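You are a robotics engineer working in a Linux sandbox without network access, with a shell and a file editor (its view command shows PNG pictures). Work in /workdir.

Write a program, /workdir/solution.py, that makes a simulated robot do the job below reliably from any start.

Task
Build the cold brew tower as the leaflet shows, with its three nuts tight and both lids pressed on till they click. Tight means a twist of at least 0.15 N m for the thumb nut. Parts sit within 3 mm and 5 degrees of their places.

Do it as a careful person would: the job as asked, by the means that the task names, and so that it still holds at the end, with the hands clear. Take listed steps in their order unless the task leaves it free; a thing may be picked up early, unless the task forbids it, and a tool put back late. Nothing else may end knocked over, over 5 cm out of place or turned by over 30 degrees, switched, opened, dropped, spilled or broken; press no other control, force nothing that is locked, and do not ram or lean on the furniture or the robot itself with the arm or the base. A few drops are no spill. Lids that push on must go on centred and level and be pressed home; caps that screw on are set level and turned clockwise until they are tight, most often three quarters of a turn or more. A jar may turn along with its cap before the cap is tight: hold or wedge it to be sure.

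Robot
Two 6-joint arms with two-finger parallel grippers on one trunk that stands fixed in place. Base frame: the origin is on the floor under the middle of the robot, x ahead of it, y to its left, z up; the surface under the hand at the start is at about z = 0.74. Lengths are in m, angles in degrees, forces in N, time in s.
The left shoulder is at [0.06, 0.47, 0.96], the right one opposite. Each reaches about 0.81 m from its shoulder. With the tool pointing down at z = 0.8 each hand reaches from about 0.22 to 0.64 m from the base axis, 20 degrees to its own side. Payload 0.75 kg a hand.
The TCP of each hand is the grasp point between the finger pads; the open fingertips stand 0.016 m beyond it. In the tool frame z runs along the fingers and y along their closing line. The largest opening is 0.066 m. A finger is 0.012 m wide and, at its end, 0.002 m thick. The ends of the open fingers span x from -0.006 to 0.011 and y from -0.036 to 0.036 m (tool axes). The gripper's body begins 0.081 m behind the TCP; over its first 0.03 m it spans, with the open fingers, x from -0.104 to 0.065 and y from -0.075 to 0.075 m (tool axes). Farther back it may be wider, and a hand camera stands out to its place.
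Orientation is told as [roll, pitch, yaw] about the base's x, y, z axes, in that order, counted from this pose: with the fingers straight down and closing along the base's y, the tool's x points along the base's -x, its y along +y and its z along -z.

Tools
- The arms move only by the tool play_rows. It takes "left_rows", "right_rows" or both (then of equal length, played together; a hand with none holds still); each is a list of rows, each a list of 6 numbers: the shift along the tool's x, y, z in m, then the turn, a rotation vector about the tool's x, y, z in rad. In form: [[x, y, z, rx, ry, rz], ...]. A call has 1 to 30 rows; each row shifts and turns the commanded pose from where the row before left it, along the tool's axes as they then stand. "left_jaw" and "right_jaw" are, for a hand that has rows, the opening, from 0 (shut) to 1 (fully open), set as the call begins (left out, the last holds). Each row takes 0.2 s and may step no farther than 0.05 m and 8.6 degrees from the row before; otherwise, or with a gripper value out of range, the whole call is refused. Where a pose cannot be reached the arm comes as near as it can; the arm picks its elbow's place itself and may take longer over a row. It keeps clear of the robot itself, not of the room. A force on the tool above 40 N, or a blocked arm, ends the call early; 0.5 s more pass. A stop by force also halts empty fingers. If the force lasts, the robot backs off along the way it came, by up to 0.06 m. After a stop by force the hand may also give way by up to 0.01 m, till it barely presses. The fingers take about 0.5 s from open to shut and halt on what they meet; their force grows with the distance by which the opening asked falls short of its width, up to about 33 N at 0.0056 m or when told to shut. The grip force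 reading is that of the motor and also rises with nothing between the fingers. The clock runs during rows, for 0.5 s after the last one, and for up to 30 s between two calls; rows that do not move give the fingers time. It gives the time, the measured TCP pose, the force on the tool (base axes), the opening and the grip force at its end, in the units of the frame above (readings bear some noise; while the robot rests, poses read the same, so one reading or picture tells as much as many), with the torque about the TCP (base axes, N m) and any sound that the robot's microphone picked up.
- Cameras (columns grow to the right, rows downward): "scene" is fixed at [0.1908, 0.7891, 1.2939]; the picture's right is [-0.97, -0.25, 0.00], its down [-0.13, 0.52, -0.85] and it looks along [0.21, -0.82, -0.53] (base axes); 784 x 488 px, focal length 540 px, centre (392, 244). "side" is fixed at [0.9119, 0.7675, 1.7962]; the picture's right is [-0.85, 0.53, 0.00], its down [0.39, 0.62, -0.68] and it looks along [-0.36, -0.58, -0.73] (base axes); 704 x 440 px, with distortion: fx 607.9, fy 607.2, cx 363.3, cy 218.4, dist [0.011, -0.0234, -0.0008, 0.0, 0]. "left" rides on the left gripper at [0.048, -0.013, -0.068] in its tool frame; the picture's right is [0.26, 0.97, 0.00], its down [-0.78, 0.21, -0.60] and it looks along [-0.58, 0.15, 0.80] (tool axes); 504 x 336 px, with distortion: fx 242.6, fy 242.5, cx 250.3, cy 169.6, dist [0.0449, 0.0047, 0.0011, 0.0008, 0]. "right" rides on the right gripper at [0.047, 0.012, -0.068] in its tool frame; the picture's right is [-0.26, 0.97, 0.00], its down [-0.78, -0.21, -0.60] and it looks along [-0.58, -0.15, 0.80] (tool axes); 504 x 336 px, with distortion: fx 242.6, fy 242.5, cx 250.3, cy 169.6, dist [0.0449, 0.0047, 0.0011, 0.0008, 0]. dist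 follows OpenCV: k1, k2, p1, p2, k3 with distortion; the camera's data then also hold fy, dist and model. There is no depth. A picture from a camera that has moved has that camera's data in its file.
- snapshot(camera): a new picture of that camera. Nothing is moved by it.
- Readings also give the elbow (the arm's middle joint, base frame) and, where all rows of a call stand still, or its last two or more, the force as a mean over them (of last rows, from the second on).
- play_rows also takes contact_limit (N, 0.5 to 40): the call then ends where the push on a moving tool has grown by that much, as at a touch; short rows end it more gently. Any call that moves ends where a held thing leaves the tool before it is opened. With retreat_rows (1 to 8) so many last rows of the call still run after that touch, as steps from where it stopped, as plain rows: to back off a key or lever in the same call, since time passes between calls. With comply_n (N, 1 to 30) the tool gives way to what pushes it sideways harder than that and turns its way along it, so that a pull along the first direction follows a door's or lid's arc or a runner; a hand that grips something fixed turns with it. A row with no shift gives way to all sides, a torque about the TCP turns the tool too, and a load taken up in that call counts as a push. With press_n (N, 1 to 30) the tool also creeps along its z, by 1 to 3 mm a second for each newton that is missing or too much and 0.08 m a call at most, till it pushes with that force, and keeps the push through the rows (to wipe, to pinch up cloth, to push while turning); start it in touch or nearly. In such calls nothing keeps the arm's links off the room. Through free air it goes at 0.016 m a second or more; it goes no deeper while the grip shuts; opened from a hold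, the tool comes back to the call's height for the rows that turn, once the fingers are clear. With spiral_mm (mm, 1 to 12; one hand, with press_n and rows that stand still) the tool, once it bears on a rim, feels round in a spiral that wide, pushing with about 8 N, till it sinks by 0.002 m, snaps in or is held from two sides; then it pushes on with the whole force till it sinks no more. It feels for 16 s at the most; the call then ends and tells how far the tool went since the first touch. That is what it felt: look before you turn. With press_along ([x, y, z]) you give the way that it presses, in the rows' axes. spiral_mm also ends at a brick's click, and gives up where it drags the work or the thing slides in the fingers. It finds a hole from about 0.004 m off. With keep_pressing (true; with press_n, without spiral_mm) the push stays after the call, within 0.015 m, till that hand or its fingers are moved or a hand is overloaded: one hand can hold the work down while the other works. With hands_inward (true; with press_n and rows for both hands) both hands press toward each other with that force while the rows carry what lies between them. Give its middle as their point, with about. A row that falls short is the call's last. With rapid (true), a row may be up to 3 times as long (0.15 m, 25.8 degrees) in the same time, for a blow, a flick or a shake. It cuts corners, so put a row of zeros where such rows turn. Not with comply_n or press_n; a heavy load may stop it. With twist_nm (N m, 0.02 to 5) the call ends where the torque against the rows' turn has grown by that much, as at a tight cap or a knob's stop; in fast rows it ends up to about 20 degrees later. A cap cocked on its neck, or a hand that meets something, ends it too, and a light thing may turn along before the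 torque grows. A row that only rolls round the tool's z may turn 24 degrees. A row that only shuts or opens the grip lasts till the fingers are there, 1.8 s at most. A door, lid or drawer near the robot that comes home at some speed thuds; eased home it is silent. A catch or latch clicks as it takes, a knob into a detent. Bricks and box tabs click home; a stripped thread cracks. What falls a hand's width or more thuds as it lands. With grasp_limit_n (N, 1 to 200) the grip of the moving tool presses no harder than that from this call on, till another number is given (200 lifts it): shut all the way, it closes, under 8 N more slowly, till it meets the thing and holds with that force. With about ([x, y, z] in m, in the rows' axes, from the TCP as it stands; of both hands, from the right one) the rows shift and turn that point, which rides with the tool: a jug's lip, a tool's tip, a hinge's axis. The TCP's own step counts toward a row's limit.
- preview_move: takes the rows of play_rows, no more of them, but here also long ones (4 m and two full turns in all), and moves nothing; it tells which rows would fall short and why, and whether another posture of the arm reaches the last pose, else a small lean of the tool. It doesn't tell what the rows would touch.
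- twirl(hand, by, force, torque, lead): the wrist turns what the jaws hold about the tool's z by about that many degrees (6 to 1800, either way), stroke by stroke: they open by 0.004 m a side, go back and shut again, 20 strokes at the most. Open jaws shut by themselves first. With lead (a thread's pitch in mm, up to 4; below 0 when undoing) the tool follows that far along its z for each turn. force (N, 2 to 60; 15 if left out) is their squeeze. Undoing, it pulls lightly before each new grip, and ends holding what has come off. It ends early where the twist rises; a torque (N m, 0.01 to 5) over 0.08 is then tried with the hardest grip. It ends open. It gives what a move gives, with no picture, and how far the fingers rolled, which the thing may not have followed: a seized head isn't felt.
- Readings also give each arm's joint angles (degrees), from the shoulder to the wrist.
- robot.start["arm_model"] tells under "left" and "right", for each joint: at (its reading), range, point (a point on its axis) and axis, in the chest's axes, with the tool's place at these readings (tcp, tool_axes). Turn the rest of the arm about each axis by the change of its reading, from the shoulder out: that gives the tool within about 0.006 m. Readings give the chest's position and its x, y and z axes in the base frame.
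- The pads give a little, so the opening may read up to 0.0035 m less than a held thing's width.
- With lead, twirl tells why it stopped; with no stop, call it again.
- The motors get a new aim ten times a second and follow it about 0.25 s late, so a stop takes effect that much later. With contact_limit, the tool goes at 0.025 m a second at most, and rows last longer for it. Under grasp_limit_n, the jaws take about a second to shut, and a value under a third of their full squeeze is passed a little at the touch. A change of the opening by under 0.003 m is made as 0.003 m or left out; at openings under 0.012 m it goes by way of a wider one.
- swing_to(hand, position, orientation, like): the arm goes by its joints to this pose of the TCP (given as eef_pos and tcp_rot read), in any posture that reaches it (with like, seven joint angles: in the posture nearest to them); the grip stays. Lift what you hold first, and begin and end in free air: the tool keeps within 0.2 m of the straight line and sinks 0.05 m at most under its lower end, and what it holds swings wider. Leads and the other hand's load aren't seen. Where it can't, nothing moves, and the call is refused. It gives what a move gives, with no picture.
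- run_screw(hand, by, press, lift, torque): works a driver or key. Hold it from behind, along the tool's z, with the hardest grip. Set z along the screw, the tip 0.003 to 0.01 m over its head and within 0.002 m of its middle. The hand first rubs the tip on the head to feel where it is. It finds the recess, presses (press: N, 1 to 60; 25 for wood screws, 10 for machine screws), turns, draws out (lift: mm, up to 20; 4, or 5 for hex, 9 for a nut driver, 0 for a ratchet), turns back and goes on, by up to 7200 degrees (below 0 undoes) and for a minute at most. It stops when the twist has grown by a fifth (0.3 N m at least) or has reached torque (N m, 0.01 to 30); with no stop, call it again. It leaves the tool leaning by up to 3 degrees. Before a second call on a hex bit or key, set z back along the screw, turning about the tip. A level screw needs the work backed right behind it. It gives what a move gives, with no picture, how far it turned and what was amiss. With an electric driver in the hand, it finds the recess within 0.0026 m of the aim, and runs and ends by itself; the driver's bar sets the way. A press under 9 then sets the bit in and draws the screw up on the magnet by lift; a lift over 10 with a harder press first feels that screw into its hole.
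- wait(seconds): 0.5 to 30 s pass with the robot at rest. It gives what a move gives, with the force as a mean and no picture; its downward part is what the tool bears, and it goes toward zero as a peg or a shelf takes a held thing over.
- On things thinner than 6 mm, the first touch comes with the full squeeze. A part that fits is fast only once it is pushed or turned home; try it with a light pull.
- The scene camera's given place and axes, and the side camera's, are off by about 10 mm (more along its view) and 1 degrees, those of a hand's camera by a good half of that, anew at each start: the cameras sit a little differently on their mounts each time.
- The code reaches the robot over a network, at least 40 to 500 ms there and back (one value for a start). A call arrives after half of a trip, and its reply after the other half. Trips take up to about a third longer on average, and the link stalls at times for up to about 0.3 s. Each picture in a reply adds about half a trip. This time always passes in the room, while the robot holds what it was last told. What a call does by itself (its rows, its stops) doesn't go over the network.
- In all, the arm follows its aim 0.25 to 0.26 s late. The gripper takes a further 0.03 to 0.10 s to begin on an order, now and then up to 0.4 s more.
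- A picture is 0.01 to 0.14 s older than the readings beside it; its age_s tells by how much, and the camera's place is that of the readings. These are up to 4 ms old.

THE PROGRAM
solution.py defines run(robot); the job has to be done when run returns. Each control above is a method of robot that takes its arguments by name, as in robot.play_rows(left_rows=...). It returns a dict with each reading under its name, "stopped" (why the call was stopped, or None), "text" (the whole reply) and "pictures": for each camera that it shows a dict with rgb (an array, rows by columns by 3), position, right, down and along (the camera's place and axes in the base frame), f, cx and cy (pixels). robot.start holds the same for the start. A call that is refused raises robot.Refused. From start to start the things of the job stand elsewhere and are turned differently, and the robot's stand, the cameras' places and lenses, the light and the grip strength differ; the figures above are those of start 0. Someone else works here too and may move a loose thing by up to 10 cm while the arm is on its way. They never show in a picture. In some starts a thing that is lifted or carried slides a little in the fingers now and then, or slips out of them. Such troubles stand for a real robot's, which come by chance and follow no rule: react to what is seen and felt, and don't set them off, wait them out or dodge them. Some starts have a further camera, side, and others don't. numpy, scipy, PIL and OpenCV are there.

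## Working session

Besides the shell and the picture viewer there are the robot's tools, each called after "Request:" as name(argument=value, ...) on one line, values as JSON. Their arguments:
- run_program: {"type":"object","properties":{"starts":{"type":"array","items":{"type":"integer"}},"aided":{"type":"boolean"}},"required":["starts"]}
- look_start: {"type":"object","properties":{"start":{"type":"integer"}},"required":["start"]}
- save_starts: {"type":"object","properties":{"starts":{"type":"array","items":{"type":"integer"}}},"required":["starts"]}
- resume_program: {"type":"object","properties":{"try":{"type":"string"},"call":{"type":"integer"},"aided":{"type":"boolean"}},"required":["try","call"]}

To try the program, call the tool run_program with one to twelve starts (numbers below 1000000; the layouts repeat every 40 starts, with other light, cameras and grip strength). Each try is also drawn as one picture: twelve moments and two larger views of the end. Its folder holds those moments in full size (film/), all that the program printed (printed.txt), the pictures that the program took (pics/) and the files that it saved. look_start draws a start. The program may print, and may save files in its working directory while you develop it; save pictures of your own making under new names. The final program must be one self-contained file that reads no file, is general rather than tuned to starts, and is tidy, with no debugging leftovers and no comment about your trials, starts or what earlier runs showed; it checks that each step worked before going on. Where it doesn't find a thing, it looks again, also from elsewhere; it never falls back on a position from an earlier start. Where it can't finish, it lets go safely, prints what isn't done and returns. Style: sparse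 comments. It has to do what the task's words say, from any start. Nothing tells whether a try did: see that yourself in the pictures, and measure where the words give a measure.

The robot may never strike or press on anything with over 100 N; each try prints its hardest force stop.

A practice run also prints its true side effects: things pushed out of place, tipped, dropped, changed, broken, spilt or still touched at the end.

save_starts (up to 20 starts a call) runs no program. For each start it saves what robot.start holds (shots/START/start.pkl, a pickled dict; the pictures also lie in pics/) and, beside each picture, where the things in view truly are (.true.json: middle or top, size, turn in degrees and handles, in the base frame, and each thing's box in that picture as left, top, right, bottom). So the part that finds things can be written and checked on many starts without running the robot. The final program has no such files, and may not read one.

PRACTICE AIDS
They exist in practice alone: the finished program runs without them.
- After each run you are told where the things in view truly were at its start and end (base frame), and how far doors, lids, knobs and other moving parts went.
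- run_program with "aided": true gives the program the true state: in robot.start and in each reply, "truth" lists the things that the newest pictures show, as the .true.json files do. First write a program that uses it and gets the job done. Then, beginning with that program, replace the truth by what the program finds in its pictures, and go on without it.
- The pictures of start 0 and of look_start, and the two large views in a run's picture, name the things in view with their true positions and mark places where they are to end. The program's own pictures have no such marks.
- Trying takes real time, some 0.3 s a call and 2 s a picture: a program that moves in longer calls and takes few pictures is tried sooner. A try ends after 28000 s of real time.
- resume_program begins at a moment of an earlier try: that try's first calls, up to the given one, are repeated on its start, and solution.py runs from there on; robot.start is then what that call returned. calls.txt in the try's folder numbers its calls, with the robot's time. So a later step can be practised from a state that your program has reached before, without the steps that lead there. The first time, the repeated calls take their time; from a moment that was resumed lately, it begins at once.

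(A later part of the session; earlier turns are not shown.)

```bash
cd /workdir; cat src/e_parts.py src/f_fit.py
```

```text
# ---------------------------------------------------------------- parts

class Shape:
    """Upright rings (x, y, inner radius, outer radius, low, high), and the edges by which they are seen.

    rims are circles (x, y, radius, height), walls are cylinders (x, y, radius, low, high) seen by their outline."""

    def __init__(self, rings, rims, walls, opaque):
        self.rings, self.rims = np.reshape(rings, (-1, 6)), np.reshape(rims, (-1, 4))
        self.walls, self.opaque = np.reshape(walls, (-1, 5)), np.reshape(opaque, (-1, 6))
        self.radius, self.height = self.rings[:, [3, 5]].max(0, initial=0)
        self.glass = not len(self.opaque)

    def __add__(self, other):
        return Shape(*(np.vstack(pair) for pair in zip(self.lists(), other.lists())))

    def lists(self):
        return self.rings, self.rims, self.walls, self.opaque

    def at(self, place):
        x, y, z = place
        return Shape(*(rows + by for rows, by in zip(self.lists(), (
            [x, y, 0, 0, z, z], [x, y, 0, z], [x, y, 0, z, z], [x, y, 0, 0, z, z]))))

    def skin(self):
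        return np.array([[x, y, z] + r * heading(a) for x, y, _, r, low, high in self.rings
                         for z in spaced(low, high, 0.012) for a in spaced(0, 2 * np.pi, min(1.6, 0.011 / r))[1:]])


def turned(rings, rims, opaque=None):
    """A round shape, from rings (inner, outer, low, high) and rims (radius, height) in mm; glass has no opaque rings."""
    rings, rims, opaque = (np.pad(np.reshape(rows, (-1, size)) * MM, ((0, 0), (2, 0)))
                           for rows, size in ((rings, 4), (rims, 2), (rings if opaque is None else opaque, 4)))
    return Shape(rings, rims, rings[rings[:, 5] - rings[:, 4] > 4.5 * MM][:, [0, 1, 3, 4, 5]], opaque)


POSTS = np.array([0.055 * heading(k * 120 * DEG) for k in range(3)])
ROD = turned([(0, 3, 20, 235)], [(2.3, 235)])
PLATE = turned([(0, 75, 4, 16), (30.3, 75, 16, 20)], [(75, 4.3), (75, 20), (30.3, 20), (30.3, 16.5)])
BOARD = turned([(16.7, 68, 0, 8)], [(67.9, 0.2), (67.9, 8), (16.7, 0.3), (16.9, 7.5)],
               [(16.7, 68, 0, 7), (16.7, 48, 7, 8), (62, 68, 7, 8)])
HOLE = turned([], [(3.6, 7), (4.6, 8)], [(4.6, 7, 7, 8)])
SHAPES = {
    "base": sum(map(ROD.at, POSTS), PLATE),
    "shelf": sum(map(HOLE.at, POSTS), BOARD),
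    "sleeve": turned([(3.5, 9, 0, 95)], [(8.9, 0.5), (8.8, 95), (4.7, 95)]),
    "nut": turned([(0, 7.8, 0, 4.7), (0, 12.3, 4.7, 13.7), (0, 10.3, 13.7, 17.1)], [(7.8, 0.2), (12.3, 4.8), (12.3, 13.7), (10.3, 17.1)]),
    "coaster": turned([(0, 29, 0, 9.5), (26, 29, 9.5, 13)], [(28.9, 0.5), (28.9, 13), (26, 13), (25.8, 9.7)]),
    "beaker": turned([(0, 25, 0, 3), (23, 25, 3, 60)], [(24.2, 60), (25.1, 40.5), (25.1, 30.3), (25.1, 20), (23.5, 3.5)], []),
    "brown lid": turned([(7.8, 23.2, 0, 10), (7.8, 25.9, 10, 16)], [(23.2, 2.6), (25.9, 10), (25.8, 16), (7.8, 16)]),
    "cup": turned([(0, 15.4, 0, 21), (21, 23, 21, 64)], [(22.4, 64), (22.9, 56), (22.9, 50.2), (22.5, 21.5), (15, 1)], []),
    "filter": turned([(0, 18.5, 0, 4), (0, 2.1, 4, 50), (0, 6.3, 50, 62)], [(18.5, 4.2), (6.3, 49.8), (6.3, 61.3)]),
    "tank": turned([(0, 15.5, 0, 16), (27, 29.1, 16, 72)], [(28, 72), (29, 58), (29, 54), (29, 50), (29, 46), (28, 16.5)], []),
    "pale lid": turned([(3.2, 27.2, 0, 10), (3.2, 29.9, 10, 16)], [(27.2, 2.6), (29.9, 10), (29.8, 16), (3.2, 16)]),
    "needle": turned([(0, 2.5, 0, 76), (0, 8, 76, 89)], [(8.1, 76), (8, 89)])}
# How far a part leans when it has fallen over, in degrees, and how high its foot then lies, in mm.
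FALLEN = {"beaker": (90, 25), "cup": (90, 23), "tank": (90, 29), "sleeve": (90, 9), "nut": (90, 12.3),
          "filter": (102, 18.3), "needle": (87, 3.5)}
YELLOW = {"shelf": 0.45, "sleeve": 0.34, "nut": 0.7, "coaster": 0.33}


def lean(pose):
    return np.arccos(np.clip(pose[2, 2], -1, 1))


def lying(name, angle):
    """The pose of a fallen part whose middle is over the origin and whose top points towards an angle."""
    slant, foot = FALLEN[name]
    return frame(turn(2, angle) @ turn(1, slant * DEG), foot * MM * UP - heading(angle) * SHAPES[name].height / 2)


class Thing:
    """A part, or a stand-in that covers some parts; its seat is its pose in the room, or in the tool that holds it."""

    def __init__(self, name, seat, shape=None, covers=()):
        self.name, self.seat, self.shape, self.covers = name, seat, shape or SHAPES[name], set(covers)
        self.holder, self.astray, self.home = None, False, None

    @property
    def pose(self):
        return self.holder.pose @ self.seat if self.holder else self.seat

    @property
    def place(self):
        return self.pose[:3, 3]

    @property
    def middle(self):
        return carry(self.pose, self.shape.height / 2 * UP)

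    @property
    def fallen(self):
        return lean(self.pose) > 50 * DEG

    @property
    def outside(self):
        return carry(self.pose, self.shape.skin)

    @property
    def top(self):
        return self.outside[:, 2].max()

    def seen_in(self, view):
        return view.tools[self.holder.hand] @ self.seat if self.holder else self.seat

    def rings(self):
        """Upright rings that cover it, even where it leans."""
        if self.astray:
            return np.array([[*self.place[:2], 0, 0.1 + self.shape.radius, 0, TRAY + self.shape.height]])
        x, y, inner, outer, low, high = self.shape.rings.T
        ends = [carry(self.pose, np.column_stack([x, y, z])) for z in (low, high)]
        lean = norm(self.pose[:2, 2])
        sway, rise = lean * (high - low) / 2, lean * outer
        return np.column_stack([(ends[0] + ends[1])[:, :2] / 2, np.where(inner > 0, inner - sway, -1), outer + sway,
                                np.minimum(*ends)[:, 2] - rise, np.maximum(*ends)[:, 2] + rise])


# ---------------------------------------------------------------- fitting shapes to pictures

def behind_rings(eye, points, rings, slack):
    """Which points the rings, grown by slack, hide from an eye; all in the rings' frame."""
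    ray = (points - eye)[:, None]
    start = eye[:2] - rings[:, :2]
    inner, outer, low, high = (rings[:, 2:] + np.array([-1, 1, -1, 1]) * slack).T
    rise = np.where(np.abs(ray[..., 2]) < 1e-9, 1e-9, ray[..., 2])
    first, last = np.clip(np.sort([(low - eye[2]) / rise, (high - eye[2]) / rise], 0), 0, 1)
    flat = ray[..., :2]
    nearest = np.clip(-(flat * start).sum(-1) / ((flat * flat).sum(-1) + 1e-12), first, last)
    at_first, at_last, at_nearest = (norm(start + t[..., None] * flat) for t in (first, last, nearest))
    return ((last > first) & (at_nearest < outer) & ((np.maximum(at_first, at_last) > inner) | (rings[:, 2] == 0))).any(1)


def behind_hands(view, points):
    hidden = np.zeros(len(points), bool)
    for arm in (view.arm, view.arm.partner):
        back = inverse(view.tools[arm.hand] @ frame(None, arm.fingers))
        eye, ends = carry(back, view.eye), carry(back, points)
        for planes in hand_planes(arm.hand, round(view.widths[arm.hand] / MM))[:2 if arm is view.arm else None]:
            outside = planes[:, :3] @ eye + planes[:, 3] - 0.7 * MM
            closing = (ends - eye) @ planes[:, :3].T
            t = -outside / np.where(np.abs(closing) < 1e-12, 1e-12, closing)
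            hidden |= np.where(closing < 0, t, 0).max(1) < np.minimum(np.where(closing >= 0, t, 1).min(1), 1)
    return hidden


def in_sight(view, points, things, own=None):
    pixels = view.project(points)
    seen = ((pixels > 4) & (pixels < np.array(view.rgb.shape[1::-1]) - 5)).all(1) & ~behind_hands(view, points)
    for thing in things:
        if not thing.shape.glass and seen.any():
            back = inverse(thing.seen_in(view))
            seen[seen] = ~behind_rings(carry(back, view.eye), carry(back, points[seen]), thing.shape.opaque,
                                       -0.25 * MM if thing is own else 0.3 * MM)
    return seen


def outline(thing, view, things):
    """Points of a thing's edges that a view shows, and the edges' directions, in the thing's frame."""
    pose, points, along = thing.seen_in(view), [np.zeros((0, 3))], [np.zeros((0, 3))]
    eye = carry(inverse(pose), view.eye)
    for x, y, radius, z in thing.shape.rims:
        step = 4 * norm(eye - [x, y, z]) / view.focal[0]
        angles = np.linspace(0, 2 * np.pi, int(np.clip(2 * np.pi * radius / step, 12, 120)), endpoint=False)
        out = np.column_stack([np.cos(angles), np.sin(angles), 0 * angles])
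        points.append([x, y, z] + radius * out)
        along.append(np.cross(UP, out))
    for x, y, radius, low, high in thing.shape.walls:
        away = eye[:2] - [x, y]
        if norm(away) > 1.2 * radius:
            step = 4 * norm(eye - [x, y, (low + high) / 2]) ** 2 / norm(away) / view.focal[0]
            levels = spaced(low + MM, high - MM, min(step, max((high - low) / 8, MM)))[:, None] * UP
            for side in (-1, 1):
                points.append([x, y, 0] + radius * heading(bearing(away) + side * np.arccos(radius / norm(away))) + levels)
                along.append(0 * levels + UP)
    points, along = np.vstack(points), np.vstack(along)
    seen = in_sight(view, carry(pose, points), {thing, *things} - thing.covers, thing)
    return points[seen], along[seen]


def edge_points(thing, view, things):
    """For each edge point: its pixel, the edge's direction, a step across it, and the steps per twist of the thing."""
    points, along = outline(thing, view, things)
    pose = thing.seen_in(view)
    nudges = [along] + [0 * points + axis for axis in np.eye(3)]
    pixels = view.project(carry(pose, points))
    tangent, *shifts = (view.project(carry(pose, points + 1e-5 * nudge)) - pixels for nudge in nudges)
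    tangent = unit(tangent)
    normal = tangent[:, ::-1] * [1, -1]
    grain = np.maximum(0.14 / norm(carry(pose, points) - view.eye), 1)[:, None]
    slope = np.column_stack([(shift * normal).sum(1) for shift in shifts]) / 1e-5 / grain
    return pixels, tangent, grain * normal, np.hstack([slope, np.cross(points, slope)])


def edge_profiles(thing, view, things, reach):
    """For each edge point: the contrast across the edge, every half step, and the steps per twist of the thing."""
    pixels, tangent, across, slopes = edge_points(thing, view, things)
    if not len(pixels):
        return np.zeros((0, 4 * reach + 1)), slopes
    line = pixels[:, None] + across[:, None] * np.arange(-reach - 6, reach + 6.1, 0.5)[:, None]
    colours = sum(view.sample(view.tones, line + k * tangent[:, None], cv2.INTER_CUBIC) for k in (-1.3, 0, 1.3)) / 3
    change = (ndimage.gaussian_filter1d(colours, 1.1, axis=1, order=1) ** 2).sum(2)
    contrast = 2 * np.sqrt(ndimage.gaussian_filter1d(change, 2.2 if thing.shape.glass else 0.6, axis=1))
    contrast = contrast / (contrast + 12)
    contrast = contrast - 0.7 * ndimage.gaussian_filter1d(contrast, 7, axis=1)
    if thing.name in YELLOW:
        logs = np.log(np.maximum(colours, 0) + 5) / GAMMA - np.log(view.arm.white)
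        yellow = ndimage.maximum_filter1d(ndimage.gaussian_filter1d(logs[..., 1] - logs[..., 2], 1.1, axis=1), 11, axis=1)
        contrast = contrast * np.clip((yellow / YELLOW[thing.name] - 0.35) / 0.3, 0.1, 1)
    return contrast[:, 12:-12], slopes


def read_off(profiles, shifts):
    index = np.clip(np.rint(2 * shifts).astype(int) + profiles.shape[1] // 2, 0, profiles.shape[1] - 1)
    return profiles[np.arange(len(profiles)), index]


def best_step(profiles, slopes, used):
    """Searches steps of about unit size, ever more narrowly, for the one that puts most edges on contrast."""
    rng, size = np.random.default_rng(0), len(used)
    guesses = np.vstack([np.zeros(size), rng.normal(size=(1500, size))])
    stride = np.linalg.cholesky(np.linalg.inv(slopes.T @ slopes / len(slopes) + np.eye(size)))
    for blur in (1.6, 1.0, 0.6, 0.4):
        soft = ndimage.gaussian_filter1d(profiles, 2 * blur, axis=1)
        soft[:, [0, -1]] = soft.mean()
        scores = read_off(soft, guesses @ slopes.T).mean(1) - 0.0015 * norm(guesses + used) ** 2
        best = guesses[np.argsort(-scores)[:30]]
        guesses = np.vstack([best, (best + rng.normal(size=(25, 30, size)) @ stride.T * blur * 0.6).reshape(-1, size)])
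    return best[0]


def nearest_peaks(profiles):
    """Offset in pixels and height of the contrast's peak that best explains each edge point."""
    offsets = (np.arange(profiles.shape[1]) - profiles.shape[1] // 2) / 2
    before, here, after = profiles[:, :-2], profiles[:, 1:-1], profiles[:, 2:]
    heights = np.where((here > before) & (here >= after), np.maximum(here, 0), 0)
    pick = np.arange(len(here)), (heights * np.exp(-0.5 * (offsets[1:-1] / 1.3) ** 2)).argmax(1)
    bend = np.minimum(before[pick] + after[pick] - 2 * here[pick], -1e-6)
    return offsets[1:-1][pick[1]] + np.clip((before[pick] - after[pick]) / (4 * bend), -0.3, 0.3), heights[pick]


def remember(members):
    """A function that brings things and views back to where they are now."""
    states = [(member, dict(vars(member))) for member in members]
    return lambda: [vars(member).update(state) for member, state in states]


class Play:
    """How far things or views may be off together: twists in the axes of an anchor.

    spread holds their standard deviations, or is a matrix whose columns are such twists."""

    def __init__(self, anchor, spread, members=None):
        self.anchor, self.members = anchor, [anchor] if members is None else members
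        self.spread, self.used = np.diag(spread) if np.ndim(spread) == 1 else spread, np.zeros(6)

    def effect(self, part, view):
        """The twist of a part, as a view has it, for each unit of a step."""
        t = inverse(part.seen_in(view)) @ self.anchor.seen_in(view)
        sign = (part in self.members) - (view in self.members and part.holder is not view.arm)
        return sign * np.block([[t[:3, :3], skew(t[:3, 3]) @ t[:3, :3]], [np.zeros((3, 3)), t[:3, :3]]]) @ self.spread

    def move(self, step):
        seat, twist, self.used = self.anchor.seat, self.spread @ step, self.used + step
        for member in self.members:
            if isinstance(member, View):
                member.move(twisted(self.anchor.seen_in(member), twist) @ inverse(self.anchor.seen_in(member)))
            else:
                member.seat = twisted(seat, twist) @ inverse(seat) @ member.seat


def edges(plays, parts, views, things, reach):
    """Profiles of the parts' edge points, their slopes for the plays' steps, and the part and view of each."""
    profiles, slopes, owners = [], [], []
    for (i, part), (k, view) in itertools.product(enumerate(parts), enumerate(views)):
        profile, slope = edge_profiles(part, view, things, reach)
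        profiles.append(profile)
        slopes.append(np.hstack([slope @ play.effect(part, view) for play in plays]))
        owners.append(np.tile([i, k], (len(slope), 1)))
    return np.vstack(profiles), np.vstack(slopes), tuple(np.vstack(owners).T)


def advance(plays, step):
    for play, own in zip(plays, step.reshape(-1, 6)):
        play.move(own)


def seek(plays, parts, views, things, scales=(1.0, 0.35)):
    """Uses the plays to bring the parts' edges roughly onto the pictures' contrasts."""
    for scale in scales if views else ():
        slopes = edges(plays, parts, views, things, 1)[1]
        if len(slopes) >= 10:
            reach = int(np.clip(3 * scale * np.percentile(norm(slopes), 90), 3, 45))
            profiles, slopes, _ = edges(plays, parts, views, things, reach)
            advance(plays, scale * best_step(profiles, scale * slopes, scale * np.concatenate([play.used for play in plays])))


def refine(plays, parts, views, things, worth=1.0):
    """Brings edges onto the contrasts next to them; gives, by part and view, how many were found and how many sought."""
    found, sought = np.zeros((2, len(parts), len(views)))
    for slack in (0.9, 0.6, 0.5):
        profiles, slopes, owners = edges(plays, parts, views, things, 3) if views else ([], [], [])
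        if len(slopes) < 10:
            return found, sought
        offsets, heights = nearest_peaks(profiles)
        trust = np.broadcast_to(worth, len(parts))[owners[0]] * np.minimum(heights / 0.2, 1) ** 2
        used, step = np.concatenate([play.used for play in plays]), np.zeros(6 * len(plays))
        for _ in range(5):
            weights = trust / (1 + ((offsets - slopes @ step) / slack) ** 2) ** 2
            step = np.linalg.solve(slopes.T * weights @ slopes + np.eye(len(step)), slopes.T @ (weights * offsets) - used)
        advance(plays, step)
    np.add.at(found, owners, (heights > 0.09) & (np.abs(offsets - slopes @ step) < 0.9))
    np.add.at(sought, owners, 1)
    return found, sought


def fit(thing, views, things, spread):
    """Moves a thing, about as far as spread allows, onto its edges; gives the share of them found, and how many."""
    plays = [Play(thing, spread)]
    seek(plays, [thing], views, things)
    found, sought = refine(plays, [thing], views, things)
    return found.sum() / max(sought.sum(), 1), found.sum()
```

```bash
cd /workdir; cat src/g_find.py src/h_bench.py src/i_grips.py
```

```text
# ---------------------------------------------------------------- finding parts

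# Rims to look for, as radius and height above the table; a painted circle on the part; and its hue. Lengths in mm.
MARKS = {"base": ([(75, 20)], (42, 20), (0.14, -0.48)),
         "shelf": ([(67.9, 23), (16.9, 23)], (35, 8), (0.14, -0.48)),
         "sleeve": ([(8.8, 100), (4.7, 100)], (7, 95), (0.24, -0.36)),
         "nut": ([(12.3, 17), (10.3, 20)], (7, 17.1), (0.22, -0.82)),
         "coaster": ([(29.2, 17), (26.4, 17)], (15, 10), (0.23, -0.3)),
         "brown lid": ([(25.8, 20), (7.8, 20)], (17, 16), (0.35, -0.4)),
         "pale lid": ([(29.8, 20), (3.2, 20)], (17, 16), (0.07, -0.33)),
         "needle": ([(8, 92), (11, 29)], (4, 89), (0.78, 0)),
         "filter": ([(18.5, 7), (6.3, 63)], (12, 4), (-0.03, 0.05)),
         "beaker": ([(24.2, 63), (25.1, 43), (25.1, 33), (25.1, 23)], (25, 30), (-0.1, -0.04)),
         "cup": ([(22.4, 67), (22.9, 57), (22.5, 23)], (23, 53), (0.13, -0.2)),
         "tank": ([(28, 76), (29, 57), (29, 52), (28, 20)], (29, 56), (-0.22, 0.12))}
ON_TABLE = np.array([3 * MM, 3 * MM, 2.5 * MM, 0, 0, 0])
ASKEW = np.array([MM, MM, 3 * MM, 5 * DEG, 5 * DEG, 0])
CELL = 1.5 * MM


def circle(radius, count):
    return np.array([radius * heading(k * 2 * np.pi / count) for k in range(count)])


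def white_of(views):
    pixels = np.vstack([view.rgb[::4, ::4].reshape(-1, 3) for view in views]).astype(float)
    return np.median(pixels[pixels.sum(1) >= np.percentile(pixels.sum(1), 88)], 0)


def colours_at(points, views, things, own=None):
    """Per view and point: brightness and hue (red and blue against green), all as logarithms; nan where hidden."""
    logs = np.array([np.log((view.sample(view.rgb, view.project(points)) + 1.0) / view.arm.white) for view in views])
    logs[~np.array([in_sight(view, points, things, own) for view in views])] = np.nan
    return np.dstack([logs[..., 1], logs[..., ::2] - logs[..., 1:2]])


def unexplained(view, things):
    """The part of a picture that shows neither a hand nor a known thing."""
    pixels = np.dstack(np.meshgrid(*(np.arange(2, size, 4) for size in view.rgb.shape[1::-1])))
    rays = np.pad(view.straightened(pixels), ((0, 0), (0, 1)), constant_values=1)
    mask = np.uint8(~behind_hands(view, carry(view.pose, 0.3 * rays))).reshape(pixels.shape[:2])
    for thing in things:
        for x, y, _, radius, low, high in thing.shape.rings:
            corners = view.project(carry(thing.seen_in(view), np.vstack([circle(radius, 12) + [x, y, z] for z in (low, high)])))
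            if np.ptp(corners, axis=0).max() < 400:
                cv2.fillConvexPoly(mask, cv2.convexHull(np.int32(corners / 4)), 0)
    return cv2.resize(cv2.erode(mask, np.ones((3, 3)), borderValue=0), view.rgb.shape[1::-1]).astype(np.float32)


def level_edges(masks, grid):
    """The edges that the views agree on in a level plane, as complex numbers with twice their direction."""
    total, weights = 0, 3
    for view, mask in masks.items():
        pixels, rays = view.project(grid), view.eye - grid
        weight = view.sample(mask, pixels) * (np.maximum(rays[..., 2], 0) / norm(rays) ** 2) ** 2
        image = view.sample(view.tones, pixels)
        edge = ((cv2.Sobel(image, -1, 1, 0, scale=1 / 8) + 1j * cv2.Sobel(image, -1, 0, 1, scale=1 / 8)) ** 2).sum(2)
        contrast = np.sqrt(np.abs(edge)) + 1e-6
        total, weights = total + weight * edge / (contrast * (contrast + 8)), weights + weight
    return total / weights


def roundness(edges, radius, width):
    steps = np.arange(-int(radius / CELL) - 4, int(radius / CELL) + 5)
    offset = np.add.outer(1j * steps, steps) * CELL
    weight = np.exp(-0.5 * ((np.abs(offset) - radius) / width) ** 2)
    kernel = weight * np.exp(2j * np.angle(offset)) / weight.sum()
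    return cv2.filter2D(edges.real, -1, kernel.real) + cv2.filter2D(edges.imag, -1, kernel.imag)


def nearest_views(thing, views, count=6):
    outside = carry(thing.pose, thing.shape.skin[::3])
    worth = [in_sight(view, outside, []).mean() / norm(view.eye - thing.place) for view in views]
    return [views[i] for i in np.argsort(worth)[::-1][:count] if worth[i] > 0]


def turn_onto_posts(thing, views):
    """Turns the base or a shelf so that its rods or small holes lie where its face is most unlike itself."""
    face = (thing.shape.rings[thing.shape.rings[:, 3] > 0.05, 5].max() + 0.3 * MM) * UP
    colours = colours_at(carry(thing.seat, circle(0.055, 180) + face), views, [])
    unlike = np.minimum(norm(colours - np.nanmedian(colours.reshape(-1, 3), 0)), 0.6).reshape(-1, 60)
    profile = ndimage.gaussian_filter1d(np.nansum(unlike, 0) / (np.isfinite(unlike).sum(0) + 1), 1, mode="wrap")
    thing.seat = thing.seat @ frame(turn(2, 2 * DEG * profile.argmax()))


def likeness(thing, views, things, spread=ON_TABLE):
    """Fits a thing to the views; tells how well its edges and hue agree with them: about 1 if they do."""
    views = nearest_views(thing, views)
    if not views:
        return 0.0
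    share, count = fit(thing, views, things, spread)
    _, (radius, z), hue = MARKS[thing.name]
    colours = colours_at(carry(thing.pose, circle(radius * MM, 16) + z * MM * UP), views, [thing, *things], thing)
    if np.isnan(colours).all() or count < 25:
        return 0.0
    seen = np.nanmedian(colours.reshape(-1, 3), 0)[1:]
    hue = np.multiply(hue, np.clip(seen @ hue / np.dot(hue, hue), 1, 4 if thing.name in ("cup", "tank") else 1))
    off = norm(seen - hue) / (0.15 + 0.2 * norm(hue))
    if thing.name == "beaker":
        off = min(off, 0.8)  # whatever is behind it shows through
    return share / (0.42 if thing.shape.glass else 0.72) / (1 + off**2 / 2)


def overlap(one, two):
    """The share of the least distance between two parts on the table by which these are nearer."""
    return 1 - norm((one.middle - two.middle)[:2]) / (one.shape.radius + two.shape.radius - 6 * MM)


def peaks_of(score, count, size):
    peaks = np.argwhere(score == ndimage.maximum_filter(score, size))
    return map(tuple, peaks[np.argsort(-score[tuple(peaks.T)])][:count])


def standing_seats(name, edges_at, grid, count):
    width = (1.6 if SHAPES[name].glass else 1.05) * MM
    score = sum(roundness(edges_at(z), radius * MM, width) for radius, z in MARKS[name][0])
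    return [frame(None, grid[peak] + {"base": 0, "shelf": 15}.get(name, 3) * MM * UP) for peak in peaks_of(score, count, 15)]


def fallen_seats(name, edges_at, grid, count):
    """Where edges run across a fallen part's axis at its rims, and along it at its sides."""
    shape, grid, pad = SHAPES[name], grid[::2, ::2], 45
    arcs = np.radians([140, 160, 180, 200, 220] + [-30, 0, 30] * shape.glass)
    rims = [z * UP + radius * heading(angle) for _, _, radius, z in shape.rims for angle in arcs]
    sides = [[0, side * radius, z] for _, _, radius, low, high in shape.walls for side in (-1, 1) for z in spaced(low, high, 0.006)]
    padded = functools.cache(lambda z: np.pad(ndimage.gaussian_filter(edges_at(z), 0.8).astype(np.complex64), pad))

    def across(points, angle):
        points = carry(lying(name, angle), points)
        cells, levels = pad + np.rint(points[:, :2] / CELL).astype(int), 3 + 3 * np.rint(points[:, 2] / 3 / MM)
        total = sum(padded(z)[row::2, column::2][:len(grid), :grid.shape[1]] for (column, row), z in zip(cells, levels))
        return (total * np.exp(-2j * angle)).real / len(points)

    angles = np.radians(range(0, 360, 6))
    scores = np.array([np.sqrt(np.maximum(across(rims, angle), 0) * np.maximum(0.03 - across(sides, angle), 0)) for angle in angles])
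    return [shifted(lying(name, angles[peak[0]]), grid[peak[1:]] + 3 * MM * UP) for peak in peaks_of(scores, count, (7, 5, 5))]


def find(names, views, known, low, high, level=TABLE + 3 * MM, askew=False, fallen=False):
    """Those of the named parts that the views show between two corners at a level, besides the known ones."""
    grid = np.dstack(np.meshgrid(*(np.arange(a, b, CELL) for a, b in zip(low, high)), [level - 3 * MM]))
    found = []
    for glass in (False, True):
        wanted = [name for name in names if SHAPES[name].glass == glass]
        masks = {view: unexplained(view, known + found) for view in views if wanted}
        edges_at = functools.cache(lambda z: level_edges(masks, grid + z * MM * UP))
        guesses = []
        for name in dict.fromkeys(wanted):
            count = wanted.count(name) + (6 if glass else 4)
            for seat in fallen_seats(name, edges_at, grid, 2 * count) if fallen else standing_seats(name, edges_at, grid, count):
                thing = Thing(name, seat)
                if name in ("base", "shelf") and nearest_views(thing, views):
                    turn_onto_posts(thing, nearest_views(thing, views))
                spread = ON_TABLE + [0, 0, 0, 0, 0, 3 * DEG * (name in ("base", "shelf"))]
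                if askew or fallen:
                    likeness(thing, views, known + found, spread + ASKEW)
                guesses.append((likeness(thing, views, known + found, spread + (askew or fallen) * ASKEW / 3) - 0.15 * askew, thing))
        say('guesses', [(round(s, 2), t.name, (t.middle * 1000).round().tolist(), round(np.degrees(bearing(t.pose[:, 2])))) for s, t in sorted(guesses, key=lambda guess: -guess[0])[:4]]) if fallen and guesses else 0  #D
        for score, thing in sorted(guesses, key=lambda guess: -guess[0]):
            if score > 0.55 and thing.name in wanted and all(overlap(thing, other) < 0.8 * askew for other in known + found):
                wanted.remove(thing.name)
                found.append(thing)
    return found


# ---------------------------------------------------------------- the bench

LEAFLET_AHEAD = np.array([0.79, -0.08, 0.87]), unit(np.array([0.87, 0, -0.5]))
KIT = collections.Counter(list(SHAPES) + 5 * ["sleeve"] + ["shelf", "nut", "nut"])
FLOORS = {"base": 0.02, "shelf": 0.008}
UNSEEN = [(0.48, -0.02, 0, 0.27, 0, 0.985), (0.7, 0, 0, 0.75, 0, 0.85)]


class Bench:
    """The arms, what is known of the things before them, and ways of looking."""

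    def __init__(self, robot):
        self.arms = self.left, self.right = [Arm(robot, hand) for hand in SHOULDER]
        self.left.partner, self.right.partner = self.right, self.left
        self.leaflet, self.unseen = LEAFLET_AHEAD, UNSEEN
        self.things, self.built = [], []
        self.rng = np.random.default_rng(0)

    def space(self, arm, without=(), **options):
        rings = [ring for thing in self.things if not thing.holder and thing not in without for ring in thing.rings()]
        return Space(arm, self.unseen + rings, self.leaflet, **options)

    def known(self):
        return [thing for thing in self.things if not thing.astray]

    def travel(self, arm, q, speed=0.18):
        if q is None:
            raise Trouble(f"out of the {arm.hand} arm's reach")
        for corner in self.space(arm).route(arm.q, q)[1:]:
            arm.go(corner, speed)

    def park(self, arm):
        if np.abs(arm.q - PARKED[arm.hand]).max() > 3 * DEG:
            self.travel(arm, PARKED[arm.hand])

    def wake(self):
        for arm in self.arms:
            arm.swing(arm.q - [0, max(0.02, (1.06 - arm.pose[2, 3]) / 0.45), 0, 0, 0, 0])
        for arm in self.arms:
            self.park(arm)

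    def calibrate(self):
        views = []
        for attempt in range(3):
            for arm in self.arms:
                for q in telling_poses(arm, self.space(arm), self.leaflet[0], 7 if attempt else 12, self.rng):
                    self.travel(arm, q)
                    views.append(arm.look())
                self.park(arm)
            try:
                self.leaflet = calibrate(self.arms, views, self.leaflet)
                break
            except Trouble:
                if attempt == 2:
                    raise
        for arm in self.arms:
            own = [view for view in views if view.arm is arm]
            arm.white, arm.fingers = white_of(own), finger_offset(own)

    def survey(self, spots, count, earlier=()):
        """Pictures, from as many sides as may be, of places on the table."""
        known = [thing for thing in self.known() if thing.shape.height > 0.08]

        def gain(view):
            rays = view.eye - spots
            return np.minimum(in_sight(view, spots, known) * np.maximum(rays[:, 2], 0) ** 0.5 / norm(rays) ** 2.5 / 12, 1)

        pool = []
        for arm in self.arms:
            space = self.space(arm, other=False)
            for spot, (swing, slant, distance) in zip(self.rng.choice(spots, 30 * count), self.rng.uniform(
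                    [-45, 5, 0.2], [45, 55, 0.45], (30 * count, 3))):
                azimuth = bearing(spot - SHOULDER[arm.hand]) + swing * DEG
                q = joints(arm.hand, sighting(arm, spot, azimuth, slant * DEG, distance, low=5 * DEG))
                if q is not None and leeway(q) > 4 * DEG and q[4] > 12 * DEG and space.clearance(q, False) > 0.03:
                    pool.append((arm, q, gain(arm.glimpse(q))))
        covered, chosen, views = sum(map(gain, earlier), np.zeros(len(spots))), [], list(earlier)
        while pool and len(chosen) < count:
            arm, q, more = pool.pop(int(np.argmin([np.exp(-covered - more).sum() for _, _, more in pool])))
            covered += more
            chosen.append((arm, q))
            pool = [entry for entry in pool if entry[0] is not arm or np.abs(entry[1] - q).max() > 12 * DEG]
        for arm in self.arms:
            tour = [q for owner, q in chosen if owner is arm]
            if tour:
                self.park(arm.partner)
            while tour:
                self.travel(arm, tour.pop(int(np.argmin([np.abs(q - arm.q).max() for q in tour]))))
                views.append(arm.look())
        return views

    def take_stock(self, centre, reach, count, earlier=()):
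        """Looks over the table round a point, for parts that have left their places and for those that are missing."""
        spots = np.array(list(itertools.product(np.arange(0.25, 0.8, 0.04), np.arange(-0.74, 0.66, 0.04), (0.76, 0.82))))
        beside = np.abs(spots[:, 1] - self.leaflet[0][1]) > 0.2
        spots = spots[(((spots - self.leaflet[0]) @ self.leaflet[1] < 0) | beside) & (norm(spots[:, :2] - centre[:2]) < reach)]
        views = self.survey(spots, count, earlier)
        doubtful = [thing for thing in self.things if thing.astray]
        sure = self.known()
        doubtful += [thing for thing in sure if thing not in self.built and norm(thing.place[:2] - centre[:2]) < reach
                     and likeness(Thing(thing.name, thing.seat), views, set(sure) - {thing}) < 0.5]
        sure = [thing for thing in sure if thing not in doubtful]
        found, table = [], (spots.min(0)[:2] - 0.04, spots.max(0)[:2] + 0.04)

        def wanted():
            return list((KIT - collections.Counter(thing.name for thing in sure + found)).elements())

        found += find(wanted(), views, sure, *table)
        if doubtful:
            found += find([name for name in wanted() if name in FALLEN], views, sure + found, *table, fallen=True)
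        for board in self.built if doubtful else ():
            if board.name in FLOORS:
                level = board.place[2] + FLOORS[board.name]
                found += find(wanted(), views, [thing for thing in sure if abs(thing.place[2] - level) < 0.006],
                              board.place[:2] - 0.08, board.place[:2] + 0.08, level)
        for level in (TRAY, TRAY - 0.01, TRAY + 0.01) if doubtful else ():
            found += find([name for name in wanted() if not SHAPES[name].glass], views, sure + found, *table, level, True)
        say('stock', reach, 'doubt', [t.name for t in doubtful], 'wanted', wanted() if sure else '', 'found', [(t.name, (t.place * 1000).round().tolist()) for t in found] if sure else len(found))  #D
        keep('stock', views[len(earlier):], found or self.things[:1], self); dump_stock(self, views, spots)  #D
        for new in found:
            old = min((thing for thing in doubtful if thing.name == new.name),
                      key=lambda thing: norm(thing.place - new.place), default=None)
            if old:
                doubtful.remove(old)
                old.seat, old.astray = new.seat, False
            else:
                self.things.append(new)
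        return views

    def search(self, thing):
        """Finds a part that isn't where it was: first near that place, then all over the table."""
        thing.astray, views = True, []
        for reach, count in ((0.16, 7), (0.25, 8), (2.0, 16)):
            views = self.take_stock(thing.place, reach, count, views)
            if not thing.astray:
                return
        raise Trouble(f"the {thing.name} is nowhere to be seen")

    def missing(self):
        return KIT - collections.Counter(thing.name for thing in self.things)

    def prepare(self):
        """Finds the arms' errors, the parts and the bare mat."""
        views = []
        for count in (18, 10, 10, 10):
            if self.missing():
                views = self.take_stock(self.leaflet[0], 2.0, count, views)
                self.built = [thing for thing in self.things if thing.name == "base"]
                self.unseen = UNSEEN[len(self.built):]
        if not self.built:
            raise Trouble("the base is nowhere to be seen")
        self.unseen = []
        self.map_mat(views)

    def map_mat(self, views):
        """For points on the table: how far the bare mat reaches round them."""
        base = self.built[0]
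        grid = np.dstack(np.meshgrid(np.arange(0.18, 0.7, 0.005), np.arange(-0.4, 0.35, 0.005), [base.place[2]]))
        points = grid.reshape(-1, 3)
        colours = np.ma.median(np.ma.masked_invalid(colours_at(points, views, self.things)), 0)
        distance = norm(points - base.place)
        mat = np.ma.median(colours[(distance > 0.08) & (distance < 0.1)], 0)
        unlike = (norm(np.ma.filled((colours - mat) * [0.25, 1, 1], 0)) > 0.15) & (distance > 0.08)
        unlike = ndimage.binary_opening(unlike.reshape(grid.shape[:2]), np.ones((3, 3)))
        self.mat = points, ndimage.distance_transform_edt(np.pad(~unlike, 1))[1:-1, 1:-1].ravel() * 0.005

    def room_at(self, points, without):
        """How far points on the table are from all that stands about."""
        rings = [ring for thing in self.things if thing not in without and not thing.holder for ring in thing.rings()]
        return gap_to_rings(points, np.array(rings) * [1, 1, 0, 1, 0, 1] - [0, 0, 1, 0, 0, 0])

    def free_spots(self, radius, without):
        points, bare = self.mat
        points = points[bare > radius]
        return points[self.room_at(points, without) > radius]


# ---------------------------------------------------------------- choosing grips

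PAD = np.array([2.5, 0, 10]) * MM
Grip = collections.namedtuple("Grip", "aside height width opening force tilts worth", defaults=[0] * 7)
Way = collections.namedtuple("Way", "mark tool path short", defaults=[0.0])


def grips(aside, height, width, opening, force, tilts, worth=1.0):
    """Ways to hold a part: where the pads' middle lies from its axis and above its foot, and the jaws' widths, in mm."""
    return [Grip(side * MM, height * MM, width * MM, opening * MM, force, np.radians(tilts), worth) for side in {aside, -aside}]


GRIPS = {"coaster": grips(0, 12, 58.4, 66, 12, range(30, 56, 5)),
         "beaker": (grips(0, 52, 50.5, 64, 12, range(70, 81, 5)) + grips(23.5, 58.5, 4, 16, 15, (40, 45, 50), 0.55)
                    + grips(23.5, 60.5, 4, 16, 15, (55, 60), 0.45)),
         "brown lid": grips(15.5, 18, 21, 29, 20, range(9, 14)) + grips(0, 15, 51.8, 66, 15, (20, 35, 50)),
         "cup": (grips(0, 57, 46, 60, 12, range(60, 81, 5)) + grips(21.5, 62.5, 4, 16, 15, (40, 45, 50), 0.55)
                 + grips(21.5, 64.5, 4, 16, 15, (55, 60), 0.45)),
         "filter": grips(0, 57, 12.6, 30, 15, range(20, 71, 10)),
         "sleeve": grips(0, 74, 18, 36, 20, range(35, 76, 10)) + grips(0, 84, 18, 36, 20, range(35, 76, 10), 0.8),
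         "shelf": (grips(42, 1.5, 52, 66, 200, (5, 10, 15, 22, 28)) + grips(42, 4, 52, 66, 200, (3, 35), 0.75)
                   + grips(42, 8.5, 52, 66, 200, (5, 20, 35), 0.4)),
         "nut": grips(0, 10.2, 25, 42, 15, range(0, 51, 10)),
         "tank": grips(0, 60, 58, 66, 12, range(20, 66, 10)),
         "pale lid": grips(0, 15, 59.8, 66, 20, range(15, 56, 10)),
         "needle": grips(0, 86, 16, 34, 15, range(20, 71, 10))}


def grips_for(thing):
    usual = GRIPS[thing.name]
    return usual + [usual[0]._replace(tilts=np.radians(range(45, 141, 10)), worth=0.7)] * int(thing.fallen)


def seat_in(arm, grip, tilt, pad=PAD):
    """The pose in the tool of a part that is held upright."""
    axes = aim(0.0, tilt)
    return inverse(frame(axes, [0, grip.aside, grip.height] - axes @ (pad + arm.fingers)))


def lowest(arm, tool, opening):
    return carry(tool, arm.body(True, opening, False)[-1])[:, 2].min()


def comfort(path):
    """About 1 for a path that stays well off the joints' ends, the stretched elbow and the straight wrist."""
    bent = np.abs(path[:, 4]).min() * (np.ptp(np.sign(path[:, 4])) == 0)
    return min(((path - LOWEST) / [10, 10, 18, 10, 10, 10]).min(), ((HIGHEST - path) / [10, 7, 10, 10, 10, 10]).min(),
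               (bent - 8 * DEG) / 12) / DEG


def way_down(space, tool, rise, slide=0.0):
    """The tool's way straight down to a pose, or short of it where the load may slide the rest.

    Its mark is above 0 where it will do and about 1 where it is good."""
    path = trace(space.hand, shifted(tool, spaced(rise, 0, 0.06)[:, None] * UP))
    if path is None or comfort(path) < 0 or abs(tool[2, 1]) > 0.27:
        return Way(-9.0, tool, None)
    ease, above, ways = min(comfort(path), 1.5), min(map(space.clearance, path[::-1][1:3]), default=1), []
    snagged = any(np.less(apart(tool, snag), [0.03, 35 * DEG]).all() for snag in space.snags)
    for short in np.arange(0, slide + MM, 0.012):
        room = min(above, space.clearance(joints(space.hand, shifted(tool, short * UP), path[-1]))) / (9 * MM)
        mark = min(ease, room, 1) * (1 + 0.1 * (ease + min(room, 2) - np.abs(path[:, 3]).max() / 2 - 4 * abs(tool[2, 1])))
        ways.append(Way(mark * (0.6 if snagged else 1) * (1 - short / 0.14), tool, path, short))
        if room >= min(ease, above / (9 * MM), 1):
            break
    return max(ways, key=lambda way: way.mark)


def best_way(space, pose, seat, rise, threefold=False, slide=0.0):
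    """The best way down to a part that is to sit so in the tool, over the turns that leave the part the same."""
    def best(turns):
        ways = [way_down(space, tool, rise, slide) for tool in pose @ frame(turn(2, np.radians(turns))) @ inverse(seat)]
        return max(zip(ways, turns), key=lambda pair: pair[0].mark)

    way, angle = best(range(0, 360, 120 if threefold else 6))
    return way if threefold or not -0.3 < way.mark < 1 else best(range(angle - 4, angle + 5))[0]


def aligned(tool, load, target):
    """The pose near the tool's in which it holds its load at the target."""
    spin = bearing((inverse(target) @ tool @ load.seat)[:, 0])
    return target @ frame(turn(2, spin - wrap(spin, 120 * DEG) * (load.name == "shelf"))) @ inverse(load.seat)


def in_hand(thing):
    """The twists by which a held thing may differ from what is known."""
    back = inverse(thing.seat)
    shifts, turns = back[:3, :3] * [1.5 * MM, MM, 1.5 * MM], back[:3, :3] * [1.2 * DEG, 3 * DEG, 1.2 * DEG]
    return np.block([[shifts, np.cross(carry(back, PAD), turns.T).T], [np.zeros((3, 3)), turns]])
```

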